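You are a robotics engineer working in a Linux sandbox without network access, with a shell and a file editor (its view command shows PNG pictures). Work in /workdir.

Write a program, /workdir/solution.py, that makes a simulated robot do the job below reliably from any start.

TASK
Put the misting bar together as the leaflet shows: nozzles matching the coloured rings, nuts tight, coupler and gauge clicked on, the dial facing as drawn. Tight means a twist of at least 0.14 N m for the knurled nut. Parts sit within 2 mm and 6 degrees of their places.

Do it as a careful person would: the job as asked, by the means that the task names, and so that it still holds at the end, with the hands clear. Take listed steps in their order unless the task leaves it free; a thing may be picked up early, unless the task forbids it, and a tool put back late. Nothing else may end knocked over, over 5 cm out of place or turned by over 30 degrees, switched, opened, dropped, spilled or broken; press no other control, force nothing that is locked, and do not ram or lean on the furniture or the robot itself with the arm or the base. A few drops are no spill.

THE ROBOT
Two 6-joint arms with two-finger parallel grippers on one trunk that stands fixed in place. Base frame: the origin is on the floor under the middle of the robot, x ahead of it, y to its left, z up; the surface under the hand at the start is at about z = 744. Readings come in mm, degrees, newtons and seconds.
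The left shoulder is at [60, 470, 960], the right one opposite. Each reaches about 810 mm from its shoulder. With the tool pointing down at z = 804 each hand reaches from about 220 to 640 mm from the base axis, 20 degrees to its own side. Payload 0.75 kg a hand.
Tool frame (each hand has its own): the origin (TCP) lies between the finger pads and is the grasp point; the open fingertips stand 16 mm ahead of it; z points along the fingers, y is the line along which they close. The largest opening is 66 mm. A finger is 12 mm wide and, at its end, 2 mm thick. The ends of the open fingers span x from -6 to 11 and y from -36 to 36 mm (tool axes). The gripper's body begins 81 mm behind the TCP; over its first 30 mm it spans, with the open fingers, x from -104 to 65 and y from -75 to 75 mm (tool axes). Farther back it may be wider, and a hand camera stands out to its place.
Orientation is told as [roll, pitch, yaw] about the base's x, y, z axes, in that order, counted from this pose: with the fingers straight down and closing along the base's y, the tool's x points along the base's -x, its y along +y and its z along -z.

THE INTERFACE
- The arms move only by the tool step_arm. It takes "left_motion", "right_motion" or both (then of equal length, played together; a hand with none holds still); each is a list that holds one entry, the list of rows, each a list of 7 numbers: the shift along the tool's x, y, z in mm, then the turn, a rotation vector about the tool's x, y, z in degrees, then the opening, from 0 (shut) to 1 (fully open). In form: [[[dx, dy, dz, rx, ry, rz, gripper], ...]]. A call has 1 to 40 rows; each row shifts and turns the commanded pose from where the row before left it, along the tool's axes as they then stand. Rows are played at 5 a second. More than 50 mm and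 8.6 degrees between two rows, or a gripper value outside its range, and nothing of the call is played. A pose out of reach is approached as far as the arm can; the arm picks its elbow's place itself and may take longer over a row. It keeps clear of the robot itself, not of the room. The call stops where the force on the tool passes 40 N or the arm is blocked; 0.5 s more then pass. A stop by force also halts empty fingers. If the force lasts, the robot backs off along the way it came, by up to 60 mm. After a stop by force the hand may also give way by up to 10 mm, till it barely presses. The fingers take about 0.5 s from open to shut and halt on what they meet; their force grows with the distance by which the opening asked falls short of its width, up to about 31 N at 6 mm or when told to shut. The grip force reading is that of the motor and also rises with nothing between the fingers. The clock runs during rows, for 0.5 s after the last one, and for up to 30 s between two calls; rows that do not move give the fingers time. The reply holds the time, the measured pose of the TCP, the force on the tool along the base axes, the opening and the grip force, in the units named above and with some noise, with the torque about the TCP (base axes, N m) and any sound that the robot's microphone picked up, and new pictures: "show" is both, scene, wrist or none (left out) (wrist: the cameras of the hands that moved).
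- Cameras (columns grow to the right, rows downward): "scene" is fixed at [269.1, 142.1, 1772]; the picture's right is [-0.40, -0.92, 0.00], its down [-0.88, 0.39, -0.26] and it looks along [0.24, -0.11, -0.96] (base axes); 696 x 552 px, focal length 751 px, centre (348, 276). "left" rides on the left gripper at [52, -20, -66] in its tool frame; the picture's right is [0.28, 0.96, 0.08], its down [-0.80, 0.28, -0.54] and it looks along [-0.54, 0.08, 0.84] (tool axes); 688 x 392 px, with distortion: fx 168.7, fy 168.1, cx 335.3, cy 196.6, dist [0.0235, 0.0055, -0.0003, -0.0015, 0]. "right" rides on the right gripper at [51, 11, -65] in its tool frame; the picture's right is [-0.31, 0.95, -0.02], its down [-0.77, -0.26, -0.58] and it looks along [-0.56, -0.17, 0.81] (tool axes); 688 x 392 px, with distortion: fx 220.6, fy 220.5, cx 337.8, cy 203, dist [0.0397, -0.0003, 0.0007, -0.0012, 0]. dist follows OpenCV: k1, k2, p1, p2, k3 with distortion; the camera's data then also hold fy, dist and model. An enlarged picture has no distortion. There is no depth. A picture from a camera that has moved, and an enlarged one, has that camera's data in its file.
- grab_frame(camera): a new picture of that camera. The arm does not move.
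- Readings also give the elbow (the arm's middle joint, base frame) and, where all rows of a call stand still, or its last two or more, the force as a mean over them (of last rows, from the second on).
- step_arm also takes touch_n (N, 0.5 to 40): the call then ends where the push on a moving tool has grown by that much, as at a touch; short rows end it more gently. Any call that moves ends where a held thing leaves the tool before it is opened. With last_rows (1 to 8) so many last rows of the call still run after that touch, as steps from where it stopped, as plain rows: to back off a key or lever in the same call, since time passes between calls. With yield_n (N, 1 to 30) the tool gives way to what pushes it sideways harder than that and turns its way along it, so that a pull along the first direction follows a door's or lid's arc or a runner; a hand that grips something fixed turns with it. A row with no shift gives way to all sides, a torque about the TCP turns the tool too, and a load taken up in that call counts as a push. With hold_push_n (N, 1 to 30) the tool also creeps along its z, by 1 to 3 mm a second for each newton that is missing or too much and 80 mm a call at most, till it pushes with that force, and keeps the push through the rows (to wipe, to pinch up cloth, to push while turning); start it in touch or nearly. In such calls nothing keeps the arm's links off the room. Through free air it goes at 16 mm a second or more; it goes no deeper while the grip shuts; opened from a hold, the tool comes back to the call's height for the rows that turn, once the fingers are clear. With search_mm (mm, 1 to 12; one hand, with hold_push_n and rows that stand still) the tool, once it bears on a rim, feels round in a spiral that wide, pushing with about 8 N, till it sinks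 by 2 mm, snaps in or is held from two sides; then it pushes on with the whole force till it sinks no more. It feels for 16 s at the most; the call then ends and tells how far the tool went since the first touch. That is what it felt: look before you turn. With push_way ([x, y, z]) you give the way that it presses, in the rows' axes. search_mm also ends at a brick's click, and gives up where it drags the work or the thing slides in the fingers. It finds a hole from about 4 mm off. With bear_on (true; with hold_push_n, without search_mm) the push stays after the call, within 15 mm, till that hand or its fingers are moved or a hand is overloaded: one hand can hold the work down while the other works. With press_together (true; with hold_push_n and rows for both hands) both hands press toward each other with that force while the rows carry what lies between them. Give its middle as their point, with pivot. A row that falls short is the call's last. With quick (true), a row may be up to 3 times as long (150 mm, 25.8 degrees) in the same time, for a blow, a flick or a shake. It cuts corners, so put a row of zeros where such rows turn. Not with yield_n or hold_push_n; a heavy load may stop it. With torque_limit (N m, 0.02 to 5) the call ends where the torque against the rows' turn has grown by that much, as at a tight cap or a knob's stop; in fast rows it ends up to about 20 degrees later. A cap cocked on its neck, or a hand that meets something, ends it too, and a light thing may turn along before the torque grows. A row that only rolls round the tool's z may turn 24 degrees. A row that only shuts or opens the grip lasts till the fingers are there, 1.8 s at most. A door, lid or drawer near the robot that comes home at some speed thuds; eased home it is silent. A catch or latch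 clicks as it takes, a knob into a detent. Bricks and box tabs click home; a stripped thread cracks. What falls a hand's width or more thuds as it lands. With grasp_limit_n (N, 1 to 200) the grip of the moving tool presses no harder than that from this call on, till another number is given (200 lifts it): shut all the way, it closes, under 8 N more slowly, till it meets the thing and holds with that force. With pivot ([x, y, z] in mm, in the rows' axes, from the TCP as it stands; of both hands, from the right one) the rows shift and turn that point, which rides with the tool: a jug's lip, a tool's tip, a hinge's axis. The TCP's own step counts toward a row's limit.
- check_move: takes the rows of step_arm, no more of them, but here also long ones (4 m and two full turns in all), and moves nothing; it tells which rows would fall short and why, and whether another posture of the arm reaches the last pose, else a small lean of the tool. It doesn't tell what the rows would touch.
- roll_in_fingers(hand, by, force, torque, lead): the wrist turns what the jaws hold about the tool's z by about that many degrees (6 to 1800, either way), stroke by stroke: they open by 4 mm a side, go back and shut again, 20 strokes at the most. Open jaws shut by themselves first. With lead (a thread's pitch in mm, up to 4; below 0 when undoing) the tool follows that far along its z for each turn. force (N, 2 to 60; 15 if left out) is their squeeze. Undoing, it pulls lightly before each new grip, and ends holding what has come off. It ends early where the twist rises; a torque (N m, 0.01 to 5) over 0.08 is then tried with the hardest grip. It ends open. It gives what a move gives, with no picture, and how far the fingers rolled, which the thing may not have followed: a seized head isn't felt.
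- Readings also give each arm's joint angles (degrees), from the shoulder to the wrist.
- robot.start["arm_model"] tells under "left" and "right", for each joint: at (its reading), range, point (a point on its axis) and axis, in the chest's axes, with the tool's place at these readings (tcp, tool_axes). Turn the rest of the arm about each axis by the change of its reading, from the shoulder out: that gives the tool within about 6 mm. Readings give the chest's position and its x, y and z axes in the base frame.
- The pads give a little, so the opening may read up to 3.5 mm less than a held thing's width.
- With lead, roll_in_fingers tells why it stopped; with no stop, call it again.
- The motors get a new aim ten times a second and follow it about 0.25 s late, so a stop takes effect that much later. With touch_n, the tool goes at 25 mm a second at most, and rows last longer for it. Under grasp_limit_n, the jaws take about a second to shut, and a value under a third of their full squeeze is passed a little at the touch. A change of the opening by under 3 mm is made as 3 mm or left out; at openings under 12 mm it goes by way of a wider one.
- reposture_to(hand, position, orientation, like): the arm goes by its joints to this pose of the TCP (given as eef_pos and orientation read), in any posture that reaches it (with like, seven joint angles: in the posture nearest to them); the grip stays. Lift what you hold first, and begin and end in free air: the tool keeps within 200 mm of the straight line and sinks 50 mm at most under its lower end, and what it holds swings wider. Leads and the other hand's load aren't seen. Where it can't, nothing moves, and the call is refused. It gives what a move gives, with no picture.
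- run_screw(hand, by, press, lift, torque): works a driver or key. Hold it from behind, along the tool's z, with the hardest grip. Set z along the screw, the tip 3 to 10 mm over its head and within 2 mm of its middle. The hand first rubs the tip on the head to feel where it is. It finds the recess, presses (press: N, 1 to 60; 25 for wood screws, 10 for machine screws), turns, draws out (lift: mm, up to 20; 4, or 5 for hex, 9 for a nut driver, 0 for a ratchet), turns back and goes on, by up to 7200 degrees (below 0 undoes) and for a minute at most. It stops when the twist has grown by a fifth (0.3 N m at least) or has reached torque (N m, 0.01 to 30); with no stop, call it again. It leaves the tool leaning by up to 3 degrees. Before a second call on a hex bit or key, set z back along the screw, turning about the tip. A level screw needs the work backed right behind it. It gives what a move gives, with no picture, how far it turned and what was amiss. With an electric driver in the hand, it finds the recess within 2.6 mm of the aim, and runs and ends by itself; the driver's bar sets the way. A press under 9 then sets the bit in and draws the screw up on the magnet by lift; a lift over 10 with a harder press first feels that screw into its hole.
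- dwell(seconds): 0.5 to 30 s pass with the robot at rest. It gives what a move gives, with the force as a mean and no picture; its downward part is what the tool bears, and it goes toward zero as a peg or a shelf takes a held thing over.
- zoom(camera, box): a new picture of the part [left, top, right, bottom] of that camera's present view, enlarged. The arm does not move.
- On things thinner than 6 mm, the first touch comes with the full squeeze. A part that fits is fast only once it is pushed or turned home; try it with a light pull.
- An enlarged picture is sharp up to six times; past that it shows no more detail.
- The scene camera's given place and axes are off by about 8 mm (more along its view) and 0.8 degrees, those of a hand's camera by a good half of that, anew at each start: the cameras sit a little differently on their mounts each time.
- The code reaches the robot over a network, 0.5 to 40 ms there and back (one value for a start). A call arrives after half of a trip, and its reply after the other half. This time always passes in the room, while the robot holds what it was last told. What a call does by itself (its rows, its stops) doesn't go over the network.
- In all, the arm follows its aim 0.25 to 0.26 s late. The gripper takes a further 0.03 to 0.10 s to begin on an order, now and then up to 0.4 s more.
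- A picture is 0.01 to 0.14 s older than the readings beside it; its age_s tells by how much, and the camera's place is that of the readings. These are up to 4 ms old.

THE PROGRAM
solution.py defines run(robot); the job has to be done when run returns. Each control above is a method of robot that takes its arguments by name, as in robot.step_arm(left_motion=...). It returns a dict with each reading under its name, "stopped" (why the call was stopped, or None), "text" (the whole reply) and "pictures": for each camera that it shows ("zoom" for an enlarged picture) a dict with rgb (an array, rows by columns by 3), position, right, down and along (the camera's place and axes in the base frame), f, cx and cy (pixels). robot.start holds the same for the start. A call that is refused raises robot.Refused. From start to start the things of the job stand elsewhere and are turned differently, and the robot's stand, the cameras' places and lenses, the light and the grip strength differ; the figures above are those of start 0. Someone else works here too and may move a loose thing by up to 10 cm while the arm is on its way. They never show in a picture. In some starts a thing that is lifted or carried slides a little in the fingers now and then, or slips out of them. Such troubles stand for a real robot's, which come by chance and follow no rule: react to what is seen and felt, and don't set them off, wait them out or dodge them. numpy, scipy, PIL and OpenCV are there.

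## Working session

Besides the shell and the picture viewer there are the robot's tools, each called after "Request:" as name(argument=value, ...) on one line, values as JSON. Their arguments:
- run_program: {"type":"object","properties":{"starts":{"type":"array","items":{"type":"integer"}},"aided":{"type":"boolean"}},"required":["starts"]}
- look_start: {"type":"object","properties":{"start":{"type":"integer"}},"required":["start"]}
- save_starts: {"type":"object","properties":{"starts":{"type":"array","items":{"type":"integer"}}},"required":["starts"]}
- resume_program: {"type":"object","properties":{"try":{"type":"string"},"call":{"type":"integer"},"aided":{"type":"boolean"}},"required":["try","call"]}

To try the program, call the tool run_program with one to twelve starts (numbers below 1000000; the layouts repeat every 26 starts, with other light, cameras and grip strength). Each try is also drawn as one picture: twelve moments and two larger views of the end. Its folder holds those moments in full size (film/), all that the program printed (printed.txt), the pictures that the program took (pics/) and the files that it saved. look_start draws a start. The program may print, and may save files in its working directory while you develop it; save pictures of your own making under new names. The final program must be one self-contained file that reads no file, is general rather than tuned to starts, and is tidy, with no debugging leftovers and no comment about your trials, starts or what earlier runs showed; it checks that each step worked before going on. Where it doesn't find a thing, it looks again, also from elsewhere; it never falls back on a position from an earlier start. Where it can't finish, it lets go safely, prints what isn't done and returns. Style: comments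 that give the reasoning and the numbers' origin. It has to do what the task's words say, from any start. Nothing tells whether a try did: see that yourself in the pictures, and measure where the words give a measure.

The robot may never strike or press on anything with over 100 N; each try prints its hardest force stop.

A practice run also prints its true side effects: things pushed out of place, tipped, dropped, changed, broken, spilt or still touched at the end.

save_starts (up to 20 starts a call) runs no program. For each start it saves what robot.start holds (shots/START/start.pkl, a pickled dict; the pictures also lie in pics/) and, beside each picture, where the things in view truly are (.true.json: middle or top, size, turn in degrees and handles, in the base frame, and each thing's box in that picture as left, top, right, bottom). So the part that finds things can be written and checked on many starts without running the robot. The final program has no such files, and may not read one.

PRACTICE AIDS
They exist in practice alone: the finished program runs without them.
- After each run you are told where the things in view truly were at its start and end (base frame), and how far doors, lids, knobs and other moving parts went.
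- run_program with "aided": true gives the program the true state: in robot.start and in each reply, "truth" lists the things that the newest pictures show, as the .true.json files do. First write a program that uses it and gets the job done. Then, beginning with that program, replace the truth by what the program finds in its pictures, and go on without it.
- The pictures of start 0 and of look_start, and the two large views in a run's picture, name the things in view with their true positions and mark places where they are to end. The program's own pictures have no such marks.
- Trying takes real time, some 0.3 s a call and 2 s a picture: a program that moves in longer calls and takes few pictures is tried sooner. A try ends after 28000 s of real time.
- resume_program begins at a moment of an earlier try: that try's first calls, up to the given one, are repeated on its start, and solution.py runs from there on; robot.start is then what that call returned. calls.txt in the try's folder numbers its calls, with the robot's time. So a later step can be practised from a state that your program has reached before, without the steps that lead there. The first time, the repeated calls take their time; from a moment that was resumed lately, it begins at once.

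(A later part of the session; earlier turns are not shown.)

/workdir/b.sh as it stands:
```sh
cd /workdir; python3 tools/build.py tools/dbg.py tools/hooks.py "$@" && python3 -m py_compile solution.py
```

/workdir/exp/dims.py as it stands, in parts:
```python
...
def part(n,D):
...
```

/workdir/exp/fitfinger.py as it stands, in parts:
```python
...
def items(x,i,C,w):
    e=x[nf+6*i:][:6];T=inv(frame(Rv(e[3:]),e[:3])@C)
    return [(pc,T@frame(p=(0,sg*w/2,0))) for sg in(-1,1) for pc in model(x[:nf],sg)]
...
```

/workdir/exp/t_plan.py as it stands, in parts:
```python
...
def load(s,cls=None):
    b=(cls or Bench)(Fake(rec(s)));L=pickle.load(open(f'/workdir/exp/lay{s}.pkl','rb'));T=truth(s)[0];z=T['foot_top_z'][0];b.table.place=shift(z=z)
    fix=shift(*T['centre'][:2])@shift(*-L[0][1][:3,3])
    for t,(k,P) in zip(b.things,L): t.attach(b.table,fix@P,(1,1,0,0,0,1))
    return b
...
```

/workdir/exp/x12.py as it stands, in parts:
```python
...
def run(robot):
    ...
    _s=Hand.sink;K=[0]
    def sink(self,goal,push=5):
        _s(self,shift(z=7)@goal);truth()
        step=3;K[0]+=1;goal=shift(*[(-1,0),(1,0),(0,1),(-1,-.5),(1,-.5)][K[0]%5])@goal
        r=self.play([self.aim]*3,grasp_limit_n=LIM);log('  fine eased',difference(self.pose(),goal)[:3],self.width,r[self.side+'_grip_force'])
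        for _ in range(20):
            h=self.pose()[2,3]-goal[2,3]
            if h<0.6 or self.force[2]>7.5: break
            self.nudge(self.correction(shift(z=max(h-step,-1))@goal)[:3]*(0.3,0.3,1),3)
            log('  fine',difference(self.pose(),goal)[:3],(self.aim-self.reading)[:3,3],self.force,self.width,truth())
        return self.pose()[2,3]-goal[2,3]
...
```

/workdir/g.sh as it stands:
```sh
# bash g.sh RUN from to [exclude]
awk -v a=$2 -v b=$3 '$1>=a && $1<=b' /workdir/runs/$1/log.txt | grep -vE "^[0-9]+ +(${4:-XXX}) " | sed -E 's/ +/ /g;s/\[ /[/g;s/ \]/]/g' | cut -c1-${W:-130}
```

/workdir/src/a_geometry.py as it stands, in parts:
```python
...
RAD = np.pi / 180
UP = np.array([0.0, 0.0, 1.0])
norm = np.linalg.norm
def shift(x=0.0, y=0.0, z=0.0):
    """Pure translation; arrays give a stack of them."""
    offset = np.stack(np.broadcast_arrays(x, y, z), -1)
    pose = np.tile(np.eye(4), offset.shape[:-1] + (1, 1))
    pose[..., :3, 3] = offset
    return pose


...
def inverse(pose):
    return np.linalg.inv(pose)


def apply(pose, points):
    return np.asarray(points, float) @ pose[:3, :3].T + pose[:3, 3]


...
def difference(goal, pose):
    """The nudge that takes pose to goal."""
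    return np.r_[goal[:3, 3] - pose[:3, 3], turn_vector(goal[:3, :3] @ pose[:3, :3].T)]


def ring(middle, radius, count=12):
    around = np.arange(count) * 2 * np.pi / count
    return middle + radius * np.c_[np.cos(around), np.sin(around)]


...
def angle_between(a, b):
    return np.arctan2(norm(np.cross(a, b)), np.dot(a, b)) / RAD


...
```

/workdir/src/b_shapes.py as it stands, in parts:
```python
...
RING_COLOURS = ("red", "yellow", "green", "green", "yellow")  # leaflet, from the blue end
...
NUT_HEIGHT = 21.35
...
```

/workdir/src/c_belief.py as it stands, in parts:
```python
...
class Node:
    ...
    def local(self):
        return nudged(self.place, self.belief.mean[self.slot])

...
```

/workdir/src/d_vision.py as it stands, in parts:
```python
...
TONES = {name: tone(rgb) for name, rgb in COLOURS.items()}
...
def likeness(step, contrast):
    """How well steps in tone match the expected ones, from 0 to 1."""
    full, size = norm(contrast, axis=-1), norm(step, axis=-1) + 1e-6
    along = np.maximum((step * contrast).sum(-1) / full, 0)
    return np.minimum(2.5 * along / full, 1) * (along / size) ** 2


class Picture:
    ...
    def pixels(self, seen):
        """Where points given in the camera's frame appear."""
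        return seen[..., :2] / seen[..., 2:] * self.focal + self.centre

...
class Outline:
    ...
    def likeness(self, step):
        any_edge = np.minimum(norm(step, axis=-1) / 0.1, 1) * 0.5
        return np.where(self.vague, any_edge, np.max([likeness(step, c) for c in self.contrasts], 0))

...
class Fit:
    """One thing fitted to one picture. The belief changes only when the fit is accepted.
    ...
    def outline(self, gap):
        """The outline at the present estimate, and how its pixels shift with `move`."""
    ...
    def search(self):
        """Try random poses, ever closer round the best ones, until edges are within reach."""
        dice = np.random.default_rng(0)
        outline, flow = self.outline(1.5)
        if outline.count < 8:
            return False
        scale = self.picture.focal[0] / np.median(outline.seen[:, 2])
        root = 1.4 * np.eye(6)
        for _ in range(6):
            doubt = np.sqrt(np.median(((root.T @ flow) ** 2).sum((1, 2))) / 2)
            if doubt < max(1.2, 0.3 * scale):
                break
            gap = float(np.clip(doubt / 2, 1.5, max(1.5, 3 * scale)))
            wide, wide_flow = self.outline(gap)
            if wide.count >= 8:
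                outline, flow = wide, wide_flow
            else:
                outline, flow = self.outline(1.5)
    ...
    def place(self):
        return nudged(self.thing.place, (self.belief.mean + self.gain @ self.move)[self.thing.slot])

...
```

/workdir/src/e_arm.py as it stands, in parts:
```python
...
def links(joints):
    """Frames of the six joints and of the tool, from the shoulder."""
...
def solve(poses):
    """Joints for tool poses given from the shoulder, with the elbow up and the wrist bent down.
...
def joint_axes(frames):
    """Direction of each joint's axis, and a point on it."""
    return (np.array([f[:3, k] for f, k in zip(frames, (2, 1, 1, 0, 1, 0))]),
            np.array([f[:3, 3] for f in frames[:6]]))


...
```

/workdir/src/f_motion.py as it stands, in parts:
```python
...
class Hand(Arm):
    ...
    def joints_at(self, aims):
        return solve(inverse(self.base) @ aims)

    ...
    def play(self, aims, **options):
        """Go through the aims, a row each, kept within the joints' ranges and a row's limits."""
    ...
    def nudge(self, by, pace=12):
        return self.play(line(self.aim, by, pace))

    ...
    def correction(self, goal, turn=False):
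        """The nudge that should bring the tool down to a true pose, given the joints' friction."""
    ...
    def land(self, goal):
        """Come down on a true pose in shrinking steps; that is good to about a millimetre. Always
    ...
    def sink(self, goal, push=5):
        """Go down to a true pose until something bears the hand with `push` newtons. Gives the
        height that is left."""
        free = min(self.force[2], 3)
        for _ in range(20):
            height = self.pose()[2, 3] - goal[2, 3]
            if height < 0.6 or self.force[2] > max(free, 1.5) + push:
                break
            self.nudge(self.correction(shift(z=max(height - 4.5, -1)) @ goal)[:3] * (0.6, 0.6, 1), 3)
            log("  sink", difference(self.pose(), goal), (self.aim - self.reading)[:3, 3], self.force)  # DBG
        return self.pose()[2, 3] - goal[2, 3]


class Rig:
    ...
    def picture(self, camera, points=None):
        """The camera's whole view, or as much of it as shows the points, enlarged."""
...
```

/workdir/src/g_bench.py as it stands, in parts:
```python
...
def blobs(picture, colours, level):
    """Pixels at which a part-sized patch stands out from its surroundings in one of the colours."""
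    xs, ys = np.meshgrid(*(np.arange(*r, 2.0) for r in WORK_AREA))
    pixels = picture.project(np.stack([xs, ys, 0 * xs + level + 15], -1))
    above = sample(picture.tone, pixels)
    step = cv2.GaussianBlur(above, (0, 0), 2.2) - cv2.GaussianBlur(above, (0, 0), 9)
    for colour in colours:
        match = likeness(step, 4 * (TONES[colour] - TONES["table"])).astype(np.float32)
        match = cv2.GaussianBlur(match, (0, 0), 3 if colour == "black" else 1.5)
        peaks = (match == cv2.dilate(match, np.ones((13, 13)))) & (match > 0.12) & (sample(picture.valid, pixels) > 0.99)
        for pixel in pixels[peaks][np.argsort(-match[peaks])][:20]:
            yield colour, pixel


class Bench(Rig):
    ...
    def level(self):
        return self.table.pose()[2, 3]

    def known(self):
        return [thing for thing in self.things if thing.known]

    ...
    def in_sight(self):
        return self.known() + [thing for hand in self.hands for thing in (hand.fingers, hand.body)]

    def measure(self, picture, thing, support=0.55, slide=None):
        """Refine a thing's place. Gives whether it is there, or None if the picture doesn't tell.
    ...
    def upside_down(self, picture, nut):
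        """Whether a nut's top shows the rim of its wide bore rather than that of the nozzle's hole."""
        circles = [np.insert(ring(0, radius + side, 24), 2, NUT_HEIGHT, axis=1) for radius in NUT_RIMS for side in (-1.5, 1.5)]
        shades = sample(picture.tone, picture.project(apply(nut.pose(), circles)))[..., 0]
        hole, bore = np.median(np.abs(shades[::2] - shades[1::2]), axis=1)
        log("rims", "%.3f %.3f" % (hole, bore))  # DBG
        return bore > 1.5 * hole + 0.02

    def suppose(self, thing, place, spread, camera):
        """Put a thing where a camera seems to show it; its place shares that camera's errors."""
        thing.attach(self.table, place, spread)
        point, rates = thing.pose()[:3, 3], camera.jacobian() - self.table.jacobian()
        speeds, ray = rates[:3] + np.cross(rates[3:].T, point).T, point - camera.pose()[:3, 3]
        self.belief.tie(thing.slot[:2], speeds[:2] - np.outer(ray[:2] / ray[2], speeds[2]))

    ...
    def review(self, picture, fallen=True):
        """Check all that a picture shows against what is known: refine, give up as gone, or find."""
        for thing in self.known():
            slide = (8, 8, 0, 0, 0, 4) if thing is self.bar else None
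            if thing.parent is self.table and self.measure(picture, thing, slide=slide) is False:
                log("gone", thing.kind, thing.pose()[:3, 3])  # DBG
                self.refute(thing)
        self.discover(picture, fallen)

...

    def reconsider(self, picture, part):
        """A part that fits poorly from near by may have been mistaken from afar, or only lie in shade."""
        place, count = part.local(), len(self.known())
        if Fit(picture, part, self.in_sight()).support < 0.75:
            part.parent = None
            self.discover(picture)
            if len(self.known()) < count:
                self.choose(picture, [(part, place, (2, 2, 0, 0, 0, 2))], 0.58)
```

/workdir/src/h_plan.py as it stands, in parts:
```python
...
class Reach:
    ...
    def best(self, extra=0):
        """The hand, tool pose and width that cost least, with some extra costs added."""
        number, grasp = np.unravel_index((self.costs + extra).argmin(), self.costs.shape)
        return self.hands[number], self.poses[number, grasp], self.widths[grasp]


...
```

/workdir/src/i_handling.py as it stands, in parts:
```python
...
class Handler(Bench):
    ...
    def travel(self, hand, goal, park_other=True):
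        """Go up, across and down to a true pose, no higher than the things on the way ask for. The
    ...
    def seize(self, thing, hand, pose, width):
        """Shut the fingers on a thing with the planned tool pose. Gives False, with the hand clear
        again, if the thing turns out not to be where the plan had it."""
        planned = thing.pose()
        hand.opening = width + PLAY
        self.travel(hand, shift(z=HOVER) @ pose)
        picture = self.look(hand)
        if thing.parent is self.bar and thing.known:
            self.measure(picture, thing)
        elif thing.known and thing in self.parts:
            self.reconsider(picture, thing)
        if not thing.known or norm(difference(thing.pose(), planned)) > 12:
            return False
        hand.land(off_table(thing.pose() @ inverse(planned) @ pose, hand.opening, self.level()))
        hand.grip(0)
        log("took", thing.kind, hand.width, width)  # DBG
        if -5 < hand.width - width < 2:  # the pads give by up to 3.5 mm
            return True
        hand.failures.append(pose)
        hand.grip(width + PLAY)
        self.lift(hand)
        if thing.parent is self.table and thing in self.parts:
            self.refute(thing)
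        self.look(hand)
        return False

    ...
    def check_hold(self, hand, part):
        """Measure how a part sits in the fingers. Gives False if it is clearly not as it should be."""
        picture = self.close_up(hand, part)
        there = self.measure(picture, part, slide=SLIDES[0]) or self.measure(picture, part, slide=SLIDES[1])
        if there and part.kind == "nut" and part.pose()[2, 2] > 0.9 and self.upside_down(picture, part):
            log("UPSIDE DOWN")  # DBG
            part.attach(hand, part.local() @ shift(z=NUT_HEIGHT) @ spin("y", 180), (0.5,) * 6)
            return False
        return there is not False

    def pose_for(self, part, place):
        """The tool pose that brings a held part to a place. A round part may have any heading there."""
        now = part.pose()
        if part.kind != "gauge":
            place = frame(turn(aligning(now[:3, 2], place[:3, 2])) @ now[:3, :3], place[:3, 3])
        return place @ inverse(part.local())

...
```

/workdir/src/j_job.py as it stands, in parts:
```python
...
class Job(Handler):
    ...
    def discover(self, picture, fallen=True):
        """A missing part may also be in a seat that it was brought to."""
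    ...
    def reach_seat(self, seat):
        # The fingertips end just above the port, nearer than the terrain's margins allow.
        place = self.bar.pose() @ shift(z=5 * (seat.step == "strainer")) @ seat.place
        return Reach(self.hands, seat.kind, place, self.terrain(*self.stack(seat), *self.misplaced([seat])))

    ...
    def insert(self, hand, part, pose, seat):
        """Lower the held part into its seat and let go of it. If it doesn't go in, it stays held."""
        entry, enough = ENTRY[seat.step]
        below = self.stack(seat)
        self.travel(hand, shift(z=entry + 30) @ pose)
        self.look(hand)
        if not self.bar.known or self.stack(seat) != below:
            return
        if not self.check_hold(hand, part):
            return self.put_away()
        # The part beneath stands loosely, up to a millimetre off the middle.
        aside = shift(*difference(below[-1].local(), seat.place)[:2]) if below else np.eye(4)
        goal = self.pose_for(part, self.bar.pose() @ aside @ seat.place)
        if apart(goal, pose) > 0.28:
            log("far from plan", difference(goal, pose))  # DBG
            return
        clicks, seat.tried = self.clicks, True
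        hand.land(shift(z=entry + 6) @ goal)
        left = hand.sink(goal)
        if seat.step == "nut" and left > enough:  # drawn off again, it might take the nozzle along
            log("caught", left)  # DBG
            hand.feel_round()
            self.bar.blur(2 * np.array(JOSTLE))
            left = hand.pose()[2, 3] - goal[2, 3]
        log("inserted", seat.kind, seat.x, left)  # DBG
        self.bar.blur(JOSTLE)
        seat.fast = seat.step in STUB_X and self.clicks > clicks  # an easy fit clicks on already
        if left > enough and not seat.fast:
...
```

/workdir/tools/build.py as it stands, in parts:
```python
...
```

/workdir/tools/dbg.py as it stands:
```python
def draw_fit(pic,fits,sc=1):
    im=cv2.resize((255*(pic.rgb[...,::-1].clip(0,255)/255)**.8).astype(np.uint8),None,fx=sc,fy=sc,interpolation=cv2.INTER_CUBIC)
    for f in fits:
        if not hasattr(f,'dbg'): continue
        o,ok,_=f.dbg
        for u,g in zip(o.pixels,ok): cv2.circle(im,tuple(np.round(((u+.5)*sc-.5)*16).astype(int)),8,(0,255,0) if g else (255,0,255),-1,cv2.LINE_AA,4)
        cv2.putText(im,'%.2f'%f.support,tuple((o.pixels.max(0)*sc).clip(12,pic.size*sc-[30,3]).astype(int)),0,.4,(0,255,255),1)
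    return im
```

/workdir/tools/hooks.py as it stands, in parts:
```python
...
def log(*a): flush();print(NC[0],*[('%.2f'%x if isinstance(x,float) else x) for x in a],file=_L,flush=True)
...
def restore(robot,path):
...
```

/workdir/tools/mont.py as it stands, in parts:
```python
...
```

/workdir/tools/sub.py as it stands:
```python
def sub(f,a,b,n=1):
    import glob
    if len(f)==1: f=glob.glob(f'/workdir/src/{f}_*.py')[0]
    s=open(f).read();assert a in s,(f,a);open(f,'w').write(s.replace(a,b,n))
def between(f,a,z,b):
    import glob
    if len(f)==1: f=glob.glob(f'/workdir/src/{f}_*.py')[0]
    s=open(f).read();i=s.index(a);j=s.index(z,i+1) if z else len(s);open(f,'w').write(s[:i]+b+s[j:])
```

```bash
cd /workdir && cat src/e_arm.py | sed -n 1,116p
```

```text
# ----------------------------------------------------------------------------------------------
# Arms. Link sizes and joint ranges are those of robot.start["arm_model"]. Joints, from the trunk
# out: waist, shoulder, elbow, forearm roll, wrist, tool roll.
# ----------------------------------------------------------------------------------------------

UPPER_ARM = np.array([59.55, 0, 300])
FOREARM, HAND = 300.0, 199.8
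ELBOW_STRAIGHT = np.arctan2(UPPER_ARM[0], UPPER_ARM[2]) / RAD
DOWN = spin("y", 180)  # the tool at orientation [0, 0, 0]
OPEN = 66.0
PAD = np.array([3, 0, 10.7])  # middle of the largest circle in a fingertip's face


def links(joints):
    """Frames of the six joints and of the tool, from the shoulder."""
    q = np.moveaxis(np.asarray(joints, float), -1, 0)
    steps = [spin("z", q[0]), spin("y", q[1]), shift(*UPPER_ARM) @ spin("y", q[2] - 90),
             shift(FOREARM) @ spin("x", q[3]), spin("y", q[4]), spin("x", q[5]),
             shift(HAND) @ spin("y", 90)]
    return list(itertools.accumulate(steps, np.matmul))


def solve(poses):
    """Joints for tool poses given from the shoulder, with the elbow up and the wrist bent down.
    Beyond reach the arm comes out almost straight."""
    wrist = poses[..., :3, 3] - HAND * poses[..., :3, 2]
    upper = norm(UPPER_ARM)
    span = np.clip(norm(wrist, axis=-1), 50, upper + FOREARM - 3)
    lift = np.arccos(np.clip((upper ** 2 + span ** 2 - FOREARM ** 2) / (2 * upper * span), -1, 1))
    bend = np.arccos(np.clip((span ** 2 - upper ** 2 - FOREARM ** 2) / (2 * upper * FOREARM), -1, 1))
    waist = heading(wrist)
    shoulder = (np.arctan2(norm(wrist[..., :2], axis=-1), wrist[..., 2]) - lift) / RAD - ELBOW_STRAIGHT
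    elbow = bend / RAD + ELBOW_STRAIGHT
    rest = spin("y", 90 - shoulder - elbow) @ spin("z", -waist) @ poses @ spin("y", -90)
    return np.stack([waist, shoulder, elbow, np.arctan2(rest[..., 1, 0], -rest[..., 2, 0]) / RAD,
                     np.arccos(np.clip(rest[..., 0, 0], -1, 1)) / RAD,
                     np.arctan2(rest[..., 0, 1], rest[..., 0, 2]) / RAD], -1)


def joint_axes(frames):
    """Direction of each joint's axis, and a point on it."""
    return (np.array([f[:3, k] for f, k in zip(frames, (2, 1, 1, 0, 1, 0))]),
            np.array([f[:3, 3] for f in frames[:6]]))


def gravity_torques(joints):
    """Rough load on each joint in N m, from guessed link masses; only its trend matters."""
    frames = links(joints)
    axes, points = joint_axes(frames)
    masses = [(1, 0.8, UPPER_ARM / 2), (2, 0.7, (150, 0, 0)), (4, 0.3, (60, 0, 0)), (5, 0.5, (100, 0, 20))]
    torques = np.zeros(6)
    for link, kg, centre in masses:
        levers = apply(frames[link], centre) - points[:link + 1]
        torques[:link + 1] += (np.cross(levers, -9.8e-3 * kg * UP) * axes[:link + 1]).sum(1)
    return torques


class Arm(Node):
    """One arm. As a node it is the tool's true pose; `joints` is what the motors read."""

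    # What the joint offsets leave unexplained of the tool's pose; it changes with the posture.
    SLACK = (0.5, 0.5, 0.5, 0.15, 0.15, 0.15)

    def __init__(self, belief, side, start):
        self.side = side
        shoulder = np.add(start["chest position"], start["arm_model"][side]["point"][1])
        self.base = shift(*shoulder.round())
        super().__init__(belief, Node(belief, None, self.base, (4, 4, 4, 0.3, 0.3, 0)), None, self.SLACK)
        self.offsets = belief.add((1.2, 0.9, 0.9, 2.8, 1.8, 3))
        self.sag = belief.add((0, 0.1, 0.15, 1, 1, 0))  # degrees per N m
        self.fingers = Thing(belief, "fingers", self, (0.2, 0.1, 0.2, 0.1, 0.1, 0.1))
        self.body = Thing(belief, "gripper", self)
        self.joints = None
        self.read(start)
        # The task gives a hand camera's errors as a good half of 8 mm and 0.8 degrees.
        self.camera = Camera(self.belief, side, self, start, self.reading, (4.5, 4.5, 4.5, 0.5, 0.5, 0.5))

    def read(self, reply):
        def value(name):
            return np.array(reply[f"{self.side}_{name}"], float)

        roll, pitch, yaw = value("orientation")
        self.reading = shift(*value("eef_pos")) @ spin("z", yaw) @ spin("y", pitch) @ spin("x", roll) @ DOWN
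        before, self.joints = self.joints, solve(inverse(self.base) @ self.reading)
        self.load = gravity_torques(self.joints)
        if before is not None:
            self.belief.fade(self.slot, self.SLACK, np.exp(-norm(self.joints - before) / 60))
        self.angles = value("joint angles")
        self.width, self.force, self.torque = float(value("gripper_width")), value("wrist_force"), value("torque")

    def errors(self, load):
        return self.belief.mean[self.offsets] + self.belief.mean[self.sag] * load

    def local(self):
        return nudged(links(self.joints + self.errors(self.load))[-1], self.belief.mean[self.slot])

    def jacobian(self):
        rates = super().jacobian()
        axes, points = joint_axes(self.parent.pose() @ links(self.joints + self.errors(self.load)))
        per_joint = np.r_[np.cross(points, axes).T, axes.T] * RAD
        rates[:, self.offsets] += per_joint
        rates[:, self.sag] += per_joint * self.load
        return rates

    def reading_for(self, pose):
        """The reading at which the tool truly has this pose."""
        joints = solve(nudged(inverse(self.parent.pose()) @ pose, -self.belief.mean[self.slot]))
        return self.base @ links(joints - self.errors(gravity_torques(joints - self.belief.mean[self.offsets])))[-1]


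class Camera(Node):
    def __init__(self, belief, name, parent, start, carrier, spread):
        data = start["pictures"][name]
        axes = Rotation.from_matrix(np.array([data["right"], data["down"], data["along"]]).T).as_matrix()
        super().__init__(belief, parent, inverse(carrier) @ frame(axes, data["position"]), spread)
        self.name, self.lens = name, data
```

```bash
cd /workdir && cat > exp/x14.py <<'E'
def run(robot):
    j=restore(robot,'/workdir/runs/040_start26/p20.pkl');j.refuted=[];R=[]
    def rates(h):
        axes,points=joint_axes(h.base@links(h.joints));return (np.cross(axes,h.reading[:3,3]-points).T*RAD)[:,[0,1,4]]
    def go(h,dq):
        q=h.joints_at(h.aim);q[[0,1,4]]+=dq;h.play([h.base@links(q)[-1]])
    for rep in range(3):
      for seat in j.seats[10:15]:
        hand,pose,w=j.reach_seat(seat).best();hand.opening=30
        goal=shift(3*rep,0,50)@pose
        for mode in 'ABCD':
            j.travel(hand,shift(z=58)@goal);hand.land(shift(z=34)@goal);hand.sink(shift(z=8)@goal);P=[]
            def rec():
                d=difference(hand.pose(),goal);P.append(np.r_[d,hand.joints_at(hand.aim)-hand.joints,hand.joints]);return d[:3]
            d=rec()
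            for k in range(25):
                if d[2]<0.6: break
                J=rates(hand);off=norm(d[:2])
                if mode=='A': hand.nudge(hand.correction(shift(z=max(d[2]-4.5,-1))@goal)[:3]*(0.6,0.6,1),3)
                elif mode=='B':
                    dz=0 if (off>.45 and d[2]>2.3) else 1.5
                    go(hand,np.linalg.solve(J,np.r_[-d[:2],-dz]))
                elif mode=='D':
                    dz=0 if (off>.45 and d[2]>2.3) else 0.7
                    go(hand,np.linalg.solve(J,np.r_[-0.7*d[:2],-dz]))
                else:
                    e=d[:2]-J[:2,1]/J[2,1]*(d[2]-1.8)
                    if norm(e)>.4 and d[2]>2.3:
                        q=np.linalg.solve(J,np.r_[-e,0]);go(hand,q*(1,0,1))
                    else: go(hand,np.array([0,-1.8/J[2,1],0]))
                d=rec()
            R.append((mode,seat.x,np.array(P)))
    pickle.dump(R,open('R.pkl','wb'))
E
cat > exp/t_x14.py <<'E'
import pickle,sys,numpy as np
np.set_printoptions(precision=2,suppress=True,linewidth=200)
R=pickle.load(open(f'runs/{sys.argv[1]}/R.pkl','rb'))
for m in sorted({r[0] for r in R}):
    E=[];N=[]
    for mode,x,P in R:
        if mode==m:
            N.append(len(P));k=np.argmax(P[:,2]<1.8)
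            if k==0: E.append(9);continue
            t=(P[k-1,2]-1.8)/(P[k-1,2]-P[k,2]);E.append(np.hypot(*(P[k-1,:2]*(1-t)+P[k,:2]*t)))
    print(m,'calls',np.mean(N).round(1),max(N),np.sort(E))
E
bash b.sh exp/x14.py
```

```text
(no output)
```

Request:
resume_program(try="040_start26", call=264)

```text
start 26: the program ran to its end; ended at 1813 s after 1408 calls; force stops 0; side effects: none; picture: runs/052_start26/film.png
truly, at the start (base frame, mm): misting bar middle [484.0, -5.0, 767.0], turned -95.0 degrees; strainer middle [353.0, 374.0, 753.0], turned -83.0 degrees; red nozzle middle [325.0, 15.0, 744.0], turned 150.0 degrees; strainer middle [533.0, 295.0, 753.0], turned 46.0 degrees; yellow nozzle middle [533.0, -284.0, 744.0], turned -91.0 degrees; strainer middle [560.0, 11.0, 753.0], turned 168.0 degrees; green nozzle middle [280.0, 203.0, 744.0], turned 146.0 degrees; strainer middle [268.0, 79.0, 753.0], turned -40.0 degrees; green nozzle middle [552.0, -132.0, 744.0], turned -84.0 degrees; strainer middle [367.0, -26.0, 753.0], turned 142.0 degrees; yellow nozzle middle [267.0, 7.0, 744.0], turned -11.0 degrees; knurled nut middle [259.0, -120.0, 745.0], turned 142.0 degrees; knurled nut middle [352.0, -149.0, 745.0], turned 23.0 degrees; knurled nut middle [393.0, -357.0, 745.0], turned -175.0 degrees; knurled nut middle [315.0, -297.0, 745.0], turned -49.0 degrees; knurled nut middle [431.0, 240.0, 745.0], turned 136.0 degrees
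truly, at the end (base frame, mm): misting bar middle [484.0, -6.0, 767.0], turned -95.0 degrees; strainer middle [495.0, 113.0, 795.0], turned 114.0 degrees; red nozzle middle [495.0, 113.0, 817.0], turned 96.0 degrees; strainer middle [490.0, 54.0, 795.0], turned -59.0 degrees; yellow nozzle middle [471.0, -126.0, 817.0], turned 174.0 degrees; strainer middle [484.0, -6.0, 795.0], turned 151.0 degrees; green nozzle middle [484.0, -7.0, 817.0], turned -109.0 degrees; strainer middle [478.0, -65.0, 795.0], turned -138.0 degrees; green nozzle middle [479.0, -65.0, 817.0], turned -150.0 degrees; strainer middle [472.0, -125.0, 795.0], turned 47.0 degrees; yellow nozzle middle [490.0, 54.0, 817.0], turned 124.0 degrees; knurled nut middle [259.0, -120.0, 745.0], turned 142.0 degrees; knurled nut middle [352.0, -149.0, 745.0], turned 23.0 degrees; knurled nut middle [393.0, -357.0, 745.0], turned -175.0 degrees; knurled nut middle [315.0, -297.0, 745.0], turned -49.0 degrees; knurled nut middle [431.0, 240.0, 745.0], turned 136.0 degrees
```

```bash
cd /workdir && python3 exp/t_x14.py 052_start26
```

```text
A calls 4.1 5 [0.05 0.17 0.19 0.19 0.26 0.34 0.48 0.49 0.51 0.57 0.58 0.78 0.85 1.25 1.49]
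B calls 12.9 26 [0.13 0.22 0.42 0.51 0.54 0.57 0.7  0.92 0.95 1.21 1.26 1.36 1.49 9.   9.  ]
C calls 21.5 26 [0.08 0.24 0.79 0.94 1.06 1.39 1.43 9.   9.   9.   9.   9.   9.   9.   9.  ]
D calls 13.6 26 [0.14 0.33 0.37 0.39 0.43 0.49 0.52 0.62 0.91 1.15 1.34 1.55 9.   9.   9.  ]
```

```bash
cd /workdir && python3 - <<'E'
import pickle,numpy as np
np.set_printoptions(precision=2,suppress=True,linewidth=200)
R=pickle.load(open('runs/052_start26/R.pkl','rb'))
for i in (0,2,5):
    m,x,P=R[i];print(m,x,P[0,12:].round());a=np.radians(P[0,12]);B=np.array([[np.cos(a),np.sin(a)],[-np.sin(a),np.cos(a)]])
    for p in P[:11]: print(np.r_[B@p[:2],p[2]].round(1),'lead',p[6:11],'q',p[12:17]-P[0,12:17])
E
```

```text
A -120 [-38.  43.  59.  -3.  72.  27.]
[-0.3  0.3  6.9] lead [-0.05 -0.44 -0.3  -0.09  0.06] q [0. 0. 0. 0. 0.]
[0.5 0.2 5.7] lead [-0.06 -0.24 -0.02 -0.09 -0.19] q [ 0.    0.07  0.11 -0.02 -0.41]
[0.3 0.4 1.7] lead [-0.1  -0.17 -0.07 -0.05 -0.12] q [ 0.02  0.17  0.73 -0.07 -1.21]
[ 0.2  0.  -1.6] lead [-0.09 -0.23 -0.08 -0.04 -0.06] q [-0.01  0.34  1.06 -0.08 -1.71]
C -120 [-38.  44.  58.  -3.  72.  27.]
[0.5 0.2 8.4] lead [ 0.06 -1.44 -0.27 -0.19 -0.1 ] q [0. 0. 0. 0. 0.]
[0.6 0.3 8.4] lead [ 0.03 -1.47 -0.23 -0.19 -0.25] q [ 0.01  0.02 -0.04 -0.    0.02]
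[0.6 0.3 8.4] lead [-0.   -1.46 -0.24 -0.19 -0.36] q [ 0.01  0.02 -0.04 -0.    0.02]
[0.9 0.2 8.8] lead [-0.04 -1.45 -0.19 -0.12 -0.45] q [ 0.01  0.01 -0.09 -0.06 -0.  ]
[1.4 0.1 7.1] lead [-0.08 -1.26 -0.55  0.04  0.16] q [ 0.05 -0.    0.29 -0.22 -0.63]
[1.1 0.1 5.9] lead [-0.02 -1.36 -0.58 -0.15  0.34] q [-0.    0.11  0.3  -0.04 -0.62]
[ 0.8 -0.1  5.9] lead [-0.05 -1.3  -0.7  -0.05  0.5 ] q [ 0.01  0.05  0.4  -0.14 -0.62]
[ 0.6 -0.   5.9] lead [-0.03 -1.15 -0.63 -0.1   0.37] q [-0.    0.1   0.32 -0.09 -0.49]
[ 0.8 -0.1  5.7] lead [-0.04 -0.92 -0.75 -0.05  0.53] q [ 0.01  0.07  0.42 -0.14 -0.65]
[-0.3  0.3  5.9] lead [-0.06 -0.74 -0.67 -0.11  0.14] q [ 0.03  0.06  0.36 -0.09 -0.28]
[-0.2 -0.2  5.9] lead [-0.06 -0.78 -0.61 -0.03 -0.19] q [ 0.01  0.1   0.29 -0.17 -0.21]
B -60 [-43.  45.  57.  -4.  64.  13.]
[-0.7  0.6  6.6] lead [-0.13 -0.32 -0.08 -0.04 -0.36] q [0. 0. 0. 0. 0.]
[-0.7  0.6  6.5] lead [-0.18 -0.31 -0.09 -0.04 -0.55] q [ 0.    0.01  0.01 -0.   -0.01]
[-1.1  0.3  3.2] lead [-0.23 -0.63 -0.06  0.01 -0.76] q [-0.01  0.33 -0.   -0.04 -0.01]
[0.4 0.3 3.3] lead [-0.25 -0.63 -0.05 -0.   -0.67] q [-0.02  0.37 -0.03 -0.03 -0.44]
[0.9 0.2 3.6] lead [-0.28 -0.61 -0.09  0.05 -0.34] q [-0.02  0.34  0.01 -0.08 -0.64]
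[ 0.4 -0.7  2. ] lead [-0.22 -0.6  -0.46  0.07  0.28] q [-0.11  0.3   0.4  -0.1  -0.99]
[-0.4 -1.2  1.8] lead [-0.06 -0.49 -0.39 -0.11  0.04] q [-0.2   0.33  0.32  0.09 -0.67]
[-0.6 -1.  -0.2] lead [ 0.06 -0.45 -0.53 -0.15  0.03] q [-0.2   0.45  0.48  0.13 -0.85]
```

```bash
cd /workdir
python3 - <<'E'
import sys; sys.path.insert(0,'tools')
from sub import *
f='exp/x14.py'
sub(f,"range(3):\n      for seat","range(6):\n      for seat")
sub(f,"'ABCD'","'AEFG'")
sub(f,"hand.land(shift(z=34)@goal);hand.sink(shift(z=8)@goal);","hand.land(shift(z=34)@goal);hand.sink(shift(z=20)@goal);")
between(f,"                elif mode=='B':","                d=rec()","""                elif mode=='E':
                    if off>.7 and 3<d[2]<8 and k<12: hand.nudge(hand.correction(shift(z=d[2]-.5)@goal)[:3]*(.8,.8,1),3)
                    else: hand.nudge(hand.correction(shift(z=max(d[2]-4.5,-1))@goal)[:3]*(0.6,0.6,1),3)
                elif mode=='F': hand.nudge(hand.correction(shift(z=max(d[2]-3,-1))@goal)[:3],3)
                else: hand.nudge(hand.correction(shift(z=max(d[2]-4.5,-1))@goal)[:3]*(0.7,0.7,1),0.6)
""")
E
bash b.sh exp/x14.py
```

```text
(no output)
```

Request:
resume_program(try="040_start26", call=264)

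```text
start 26: the program ran to its end; ended at 2787 s after 1824 calls; force stops 0; side effects: none; picture: runs/053_start26/film.png
truly, at the start (base frame, mm): misting bar middle [484.0, -5.0, 767.0], turned -95.0 degrees; strainer middle [353.0, 374.0, 753.0], turned -83.0 degrees; red nozzle middle [325.0, 15.0, 744.0], turned 150.0 degrees; strainer middle [533.0, 295.0, 753.0], turned 46.0 degrees; yellow nozzle middle [533.0, -284.0, 744.0], turned -91.0 degrees; strainer middle [560.0, 11.0, 753.0], turned 168.0 degrees; green nozzle middle [280.0, 203.0, 744.0], turned 146.0 degrees; strainer middle [268.0, 79.0, 753.0], turned -40.0 degrees; green nozzle middle [552.0, -132.0, 744.0], turned -84.0 degrees; strainer middle [367.0, -26.0, 753.0], turned 142.0 degrees; yellow nozzle middle [267.0, 7.0, 744.0], turned -11.0 degrees; knurled nut middle [259.0, -120.0, 745.0], turned 142.0 degrees; knurled nut middle [352.0, -149.0, 745.0], turned 23.0 degrees; knurled nut middle [393.0, -357.0, 745.0], turned -175.0 degrees; knurled nut middle [315.0, -297.0, 745.0], turned -49.0 degrees; knurled nut middle [431.0, 240.0, 745.0], turned 136.0 degrees
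truly, at the end (base frame, mm): misting bar middle [484.0, -6.0, 767.0], turned -95.0 degrees; strainer middle [495.0, 113.0, 795.0], turned 114.0 degrees; red nozzle middle [495.0, 113.0, 817.0], turned 96.0 degrees; strainer middle [490.0, 54.0, 795.0], turned -59.0 degrees; yellow nozzle middle [471.0, -126.0, 817.0], turned 174.0 degrees; strainer middle [484.0, -6.0, 795.0], turned 151.0 degrees; green nozzle middle [484.0, -7.0, 817.0], turned -109.0 degrees; strainer middle [478.0, -65.0, 795.0], turned -138.0 degrees; green nozzle middle [479.0, -65.0, 817.0], turned -150.0 degrees; strainer middle [472.0, -125.0, 795.0], turned 47.0 degrees; yellow nozzle middle [490.0, 54.0, 817.0], turned 124.0 degrees; knurled nut middle [259.0, -120.0, 745.0], turned 142.0 degrees; knurled nut middle [352.0, -149.0, 745.0], turned 23.0 degrees; knurled nut middle [393.0, -357.0, 745.0], turned -175.0 degrees; knurled nut middle [315.0, -297.0, 745.0], turned -49.0 degrees; knurled nut middle [431.0, 240.0, 745.0], turned 136.0 degrees
```

```bash
cd /workdir && python3 exp/t_x14.py 053_start26
```

```text
A calls 8.5 12 [0.05 0.1  0.11 0.14 0.15 0.24 0.27 0.28 0.28 0.29 0.3  0.39 0.4  0.41 0.42 0.48 0.5  0.52 0.53 0.55 0.56 0.56 0.58 0.61 0.67 0.67 0.77 0.88 1.04 1.22]
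E calls 8.0 16 [0.08 0.11 0.15 0.23 0.24 0.25 0.28 0.32 0.33 0.33 0.34 0.38 0.38 0.38 0.39 0.41 0.47 0.52 0.53 0.6  0.61 0.64 0.64 0.64 0.64 0.7  0.76 0.91 1.24 1.72]
F calls 11.8 15 [0.04 0.22 0.24 0.3  0.34 0.36 0.4  0.4  0.42 0.43 0.46 0.46 0.46 0.49 0.5  0.5  0.5  0.51 0.51 0.53 0.57 0.58 0.71 0.74 0.78 0.92 0.94 0.96 1.01 1.23]
G calls 7.0 10 [0.13 0.15 0.15 0.17 0.22 0.24 0.25 0.26 0.28 0.32 0.33 0.38 0.47 0.49 0.49 0.51 0.53 0.54 0.54 0.55 0.56 0.56 0.62 0.64 0.7  0.77 0.78 0.91 0.98 1.02]
```

```bash
cd /workdir && python3 - <<'E'
import sys; sys.path.insert(0,'tools')
from sub import *
between('f','    def sink(self','            log("  sink"','''    def sink(self, goal, aside=(0, 0)):
        """Go down to a true pose until something bears the hand with 5 N; all but the last 9 mm of
        the way lie `aside`. Gives the height that is left."""
        free = np.clip(self.force[2], 1.5, 3)
        for _ in range(20):
            height = self.pose()[2, 3] - goal[2, 3]
            if height < 0.6 or self.force[2] > free + 5:
                break
            height = max(height - 4.5, -1)
            by = self.correction(shift(*np.multiply(aside, height > 9), height) @ goal)
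            self.nudge(by[:3] * (0.7, 0.7, 1), 0.7)
''')
sub('j','''        # The part beneath stands loosely, up to a millimetre off the middle.
        aside = shift(*difference(below[-1].local(), seat.place)[:2]) if below else np.eye(4)
        goal = self.pose_for(part, self.bar.pose() @ aside @ seat.place)
''','''        place = self.bar.pose() @ seat.place
        goal = self.pose_for(part, place)
''')
sub('j','''        hand.land(shift(z=entry + 6) @ goal)
        left = hand.sink(goal)
''','''        # The part beneath may stand a millimetre off the middle. A nut has to pass over it, and yet
        # meet the thread on its middle, or that jerks the bar and the loose nozzles hop off.
        aside = 0.7 * difference(below[-1].pose(), place)[:2] if below else (0, 0)
        hand.land(shift(*aside, entry + 6) @ goal)
        left = hand.sink(goal, aside)
''')
E
grep -E "\+(red|yel)" runs/048_start43/log.txt | head -5 | cut -c1-420; grep -E "LEG.*(red|yel)" runs/048_start43/log.txt | head; echo; W=170 bash g.sh 048_start44 56 80 'land|sink'; grep -c LEG runs/048_start44/log.txt; W=170 bash g.sh 048_start44 150 167 'land|sink'
```

```text
13   see left bar0.92/1140 lea1.00/420 rac1.00/499 str1.00/64 nut1.00/115 +red1.00/74 red1.00/74 +str1.00/64 str1.00/64 +str0.99/54 str0.99/54 +nut1.00/153 nut1.00/153
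15   see left bar0.94/982 lea1.00/123 rac1.00/366 red0.82/63 gre1.00/75 str1.00/50 str0.99/65 str0.99/80 nut1.00/116 nut1.00/120 nut1.00/122 +gau0.95/237 gau0.94/230 +str1.00/66 str1.00/66 +cou0.96/131 cou0.96/131 +yel0.87/60 yel0.93/60 +gre1.00/71 gre1.00/71
230 LEG yellow nozzle [281.8 175.5] left cost 0.0 to -60 lean [0. 0.]
292 LEG red nozzle [397.4  12.6] left cost 0.0 to -120 lean [5. 5.]

56 see scene +str0.94/50 str0.94/50
56 LEG strainer [214.8 149.7] left cost 1.0 to -60 lean [25. 25.]
59 see left red1.00/85 gre1.00/44 str0.56/65
62 see scene +str1.00/50 str0.94/50
62 LEG strainer [214.9 149.6] left cost 1.0 to -60 lean [25. 25.]
65 see left red0.99/85 gre1.00/41 str0.49/64
68 see scene +str1.00/50 str1.00/50
68 LEG strainer [214.7 149.7] left cost 1.0 to -60 lean [25. 25.]
71 see left red1.00/85 gre1.00/39 str0.52/64
74 see scene +str0.88/50 str0.88/50
74 LEG strainer [214.7 149.7] left cost 1.0 to -60 lean [25. 25.]
77 see left red0.99/86 gre1.00/43 str0.49/65
80 see scene +str0.94/50 str0.94/50
80 LEG strainer [214.7 149.7] left cost 1.0 to -60 lean [25. 25.]
21
152 see scene +str1.00/50 str0.94/50
152 LEG strainer [214.7 149.6] left cost 1.0 to -60 lean [25. 25.]
155 see left red1.00/86 gre1.00/39 str0.54/66
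158 see scene +str0.94/50 str0.94/50
158 LEG strainer [214.7 149.6] left cost 1.0 to -60 lean [25. 25.]
161 see left red1.00/86 gre1.00/39 str0.58/66
164 see scene +str1.00/50 str1.00/50
164 LEG strainer [214.6 149.6] left cost 1.0 to -60 lean [25. 25.]
167 see left red1.00/85 gre1.00/39 str0.52/66
167 UNFINISHED the strainer step didn't succeed after many tries
```

```bash
cd /workdir && rm -f v/a.png; python3 tools/mont.py v/a.png 2 1 runs/048_start43/d0013.jpg runs/048_start43/d0015.jpg runs/048_start44/d0059.jpg runs/048_start38/d0320.jpg runs/048_start45/d1016.jpg runs/048_start51/d0873.jpg; W=200 bash g.sh 048_start43 292 325 'land|sink'
```

```text
292 see right lea1.00/124 gre1.00/49 nut1.00/69
292 LEG red nozzle [397.4 12.6] left cost 0.0 to -120 lean [5. 5.]
296 see left rac0.85/144 gau0.84/225 cou0.98/114 red1.00/59 nut0.94/143
299 landed 0 [1.5 -1.7 0.5 -0.5 -0.4 0.5]
300 took red nozzle 12.20 13.50
303 see left bar0.90/614 lea1.00/129 rac0.92/362 nut1.00/125 nut0.98/132
304 see left red0.75/56
308 landed 0 [0.4 0.2 -0.7 0.5 0.7 -0.]
312 inserted red nozzle -120 1.19
315 see left bar0.92/915 lea1.00/125 rac0.93/359 gre0.95/79 nut1.00/123 nut0.92/90 nut1.00/70 nut0.99/133
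316 see left red0.88/60
316 seated True [0.7 0.8 0.1 0.3 -0.9 0.]
```

View /workdir/v/a.png

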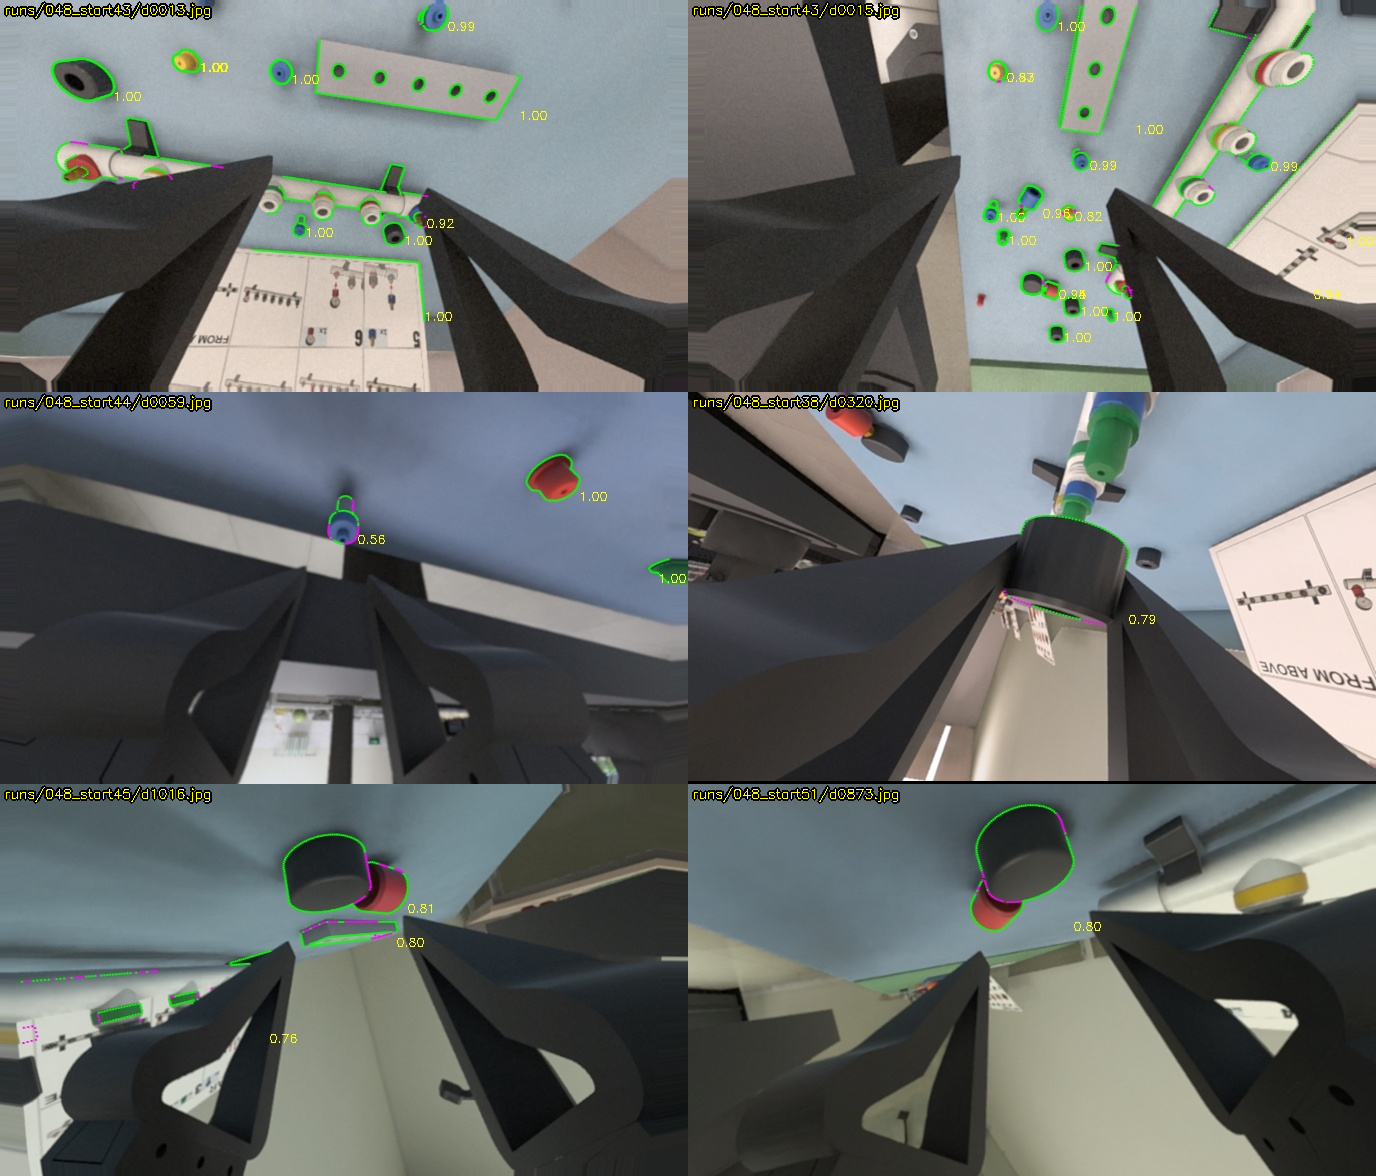

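```bash
cd /workdir && python3 - <<'E'
import sys; sys.path.insert(0,'tools')
from sub import *
sub('g','''    for colour in colours:
        match = likeness(step, 4 * (TONES[colour] - TONES["table"])).astype(np.float32)
''','''    hues = {colour: (TONES[colour] - TONES["table"])[1:] for colour in RING_COLOURS}
    shares = {colour: step[..., 1:] @ hue / norm(hue) for colour, hue in hues.items()}
    for colour in colours:
        match = likeness(step, 4 * (TONES[colour] - TONES["table"])).astype(np.float32)
''')
sub('g','''        for pixel in pixels[peaks]''','''        if colour in shares:  # against the blue table, red and yellow have much the same edges
            peaks &= shares[colour] == np.max(list(shares.values()), 0)
        for pixel in pixels[peaks]''')
between('g','    def reconsider',None,'''    def reconsider(self, picture, part):
        """A part that fits poorly from near by may have been mistaken from afar. If nothing else fits
        there either, it is only its shadow or its background that spoils the outline."""
        fit, count = Fit(picture, part, self.in_sight()), len(self.known())
        if fit.support < 0.75:
            place, part.parent = fit.place(), None
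            self.discover(picture)
            if len(self.known()) < count and fit.support > 0.45:
                self.suppose(part, place, (1, 1, 0, 0, 0, 1), picture.camera)
''')
sub('g','''        for thing in self.known():
            slide = (8, 8, 0, 0, 0, 4) if thing is self.bar else None
            if thing.parent is self.table and self.measure(picture, thing, slide=slide) is False:''',
'''        low = picture.camera.pose()[2, 3] < self.level() + 100  # big things then stand against the room
        for thing in self.parts if low else self.things:
            slide = (8, 8, 0, 0, 0, 4) if thing is self.bar else None
            if thing.parent is self.table and self.measure(picture, thing, slide=slide) is False:''')
sub('g','''        circles = [np.insert(ring(0, radius''','''        if angle_between(apply(inverse(nut.pose()), picture.camera.pose()[:3, 3]) - NUT_HEIGHT * UP, UP) > 60:
            return False
        circles = [np.insert(ring(0, radius''')
sub('i','''part.kind == "nut" and part.pose()[2, 2] > 0.9 and self''','''part.kind == "nut" and self''')
sub('i','''norm(difference(thing.pose(), planned)) > 12:
            return False''','''norm(difference(thing.pose(), planned)) > 12:
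            hand.failures.append(pose)
            return False''')
E
cat exp/all_det.sh; sed -n 1,40p exp/t_det*.py | head -60; grep -h rims runs/048*/log.txt | awk '{printf "%s/%s ",$3,$4}'
```

```text
export OMP_NUM_THREADS=1; (python3 exp/t_det.py 0 1 2 3 4 5 6 7 > /tmp/a.txt 2>&1 & python3 exp/t_det.py 8 9 10 11 13 15 23 24 > /tmp/b.txt 2>&1; wait); cut -c1-150 /tmp/a.txt /tmp/b.txt
exec(open('/workdir/exp/off.py').read())
FITS=[];V='-v' in sys.argv
def note_fit(p,f,tag=''): FITS.append((f,tag))
def show(s,i,p,t0):
    if V:
        print(i,p.camera.name,'%.1fs'%(time.time()-t0),' '.join('%s%s%.2f/%d'%('+'*bool(t),f.thing.kind[:3],f.support,f.length) for f,t in FITS if f.length>5))
        cv2.imwrite(f'/workdir/v/d{i:02d}.png',draw_fit(p,[f for f,t in FITS]))
    FITS.clear()
def score(b,s):
    T=[t for t in truth(s)];out=[];used=set();E=[]
    for t in T:
        c=[(norm(apply(x.pose(),(0,0,23 if x.kind=='coupler' else 0))[:2]-t['centre'][:2]),i) for i,x in enumerate(b.things) if x.parent and x.kind==kindof(t['name'])]
        if not c or min(c)[0]>20: out.append('MISS %s %s'%(t['name'],t['centre'][:2]))
        elif 'coupler' not in t['name']: E.append((complex(*b.things[min(c)[1]].pose()[:2,3]),complex(*t['centre'][:2])))
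    for x in b.parts:
        if x.parent:
            tip=np.degrees(np.arctan2(x.pose()[2,1],x.pose()[2,2]))
            if abs(wrap(tip-RESTS[x.kind][0]))>8: out.append('TIP %s %d %s'%(x.kind,tip,x.pose()[:2,3]))
    E=np.array(E+[(0,0)]*(not E));A=np.c_[E[:,1],np.ones(len(E))];w=np.linalg.lstsq(A,E[:,0])[0]
    return 'err %.1f rel %.1f sc %.3f'%(abs(E[:,0]-E[:,1]).max(),abs(A@w-E[:,0]).max(),abs(w[0])),[t.kind for t in b.missing()],out
for s in [int(a) for a in sys.argv[1:] if a!='-v'] or STARTS:
    r=rec(s);b=Bench(Fake(r));T0=time.time();last=r[0];pics=[]
    for i,(n,k,rep) in enumerate(r[1:]):
        if 'left_eef_pos' in rep: last=rep
        if n in('zoom','grab_frame'): pics.append((i,n,k['camera'],rep['pictures']['zoom' if n=='zoom' else k['camera']],last))
    for j in [0,1,2,3,4,6,7,9,8,5,11,12,14,13,10]:
        i,n,c,d,last=pics[j];t0=time.time()
        for h in b.hands: h.read(last)
        h=b.hands[c=='right'];p=Picture(d,b.scene if c=='scene' else h.camera)
        if c=='scene': b.discover(p,False)
        elif n=='zoom': b.measure(p,h.fingers)
        else: b.review(p,False)
        show(s,j,p,t0)
        if j==4: print(s,'scene',*score(b,s))
    print(s,'%.0fs'%(time.time()-T0),*score(b,s),'dz %.1f sd %.1f'%(b.level()-truth(s)[0]['foot_top_z'][0],b.belief.cov[b.table.slot[2],b.table.slot[2]]**.5),flush=True)
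0.178/0.035 0.227/0.027 0.320/0.032 0.391/0.034 0.127/0.029 0.627/0.018 0.124/0.033 0.718/0.085 0.085/0.202 0.289/0.121 0.264/0.032 0.302/0.020 0.011/0.022 0.116/0.089 0.051/0.287 0.040/0.097 0.062/0.240 0.097/0.068 0.450/0.041 0.099/0.074 0.223/0.020 0.252/0.028 0.354/0.019 0.623/0.037 0.562/0.036 0.130/0.037 0.487/0.027 0.375/0.034 0.700/0.042 0.654/0.147 0.400/0.059 0.442/0.042 0.605/0.020 0.675/0.082 0.630/0.055 0.247/0.050 0.272/0.039 0.478/0.040 0.180/0.036 0.281/0.017 0.275/0.026 0.446/0.024 0.602/0.048 0.219/0.031 0.254/0.018 0.370/0.023 0.708/0.040 0.717/0.036 
```

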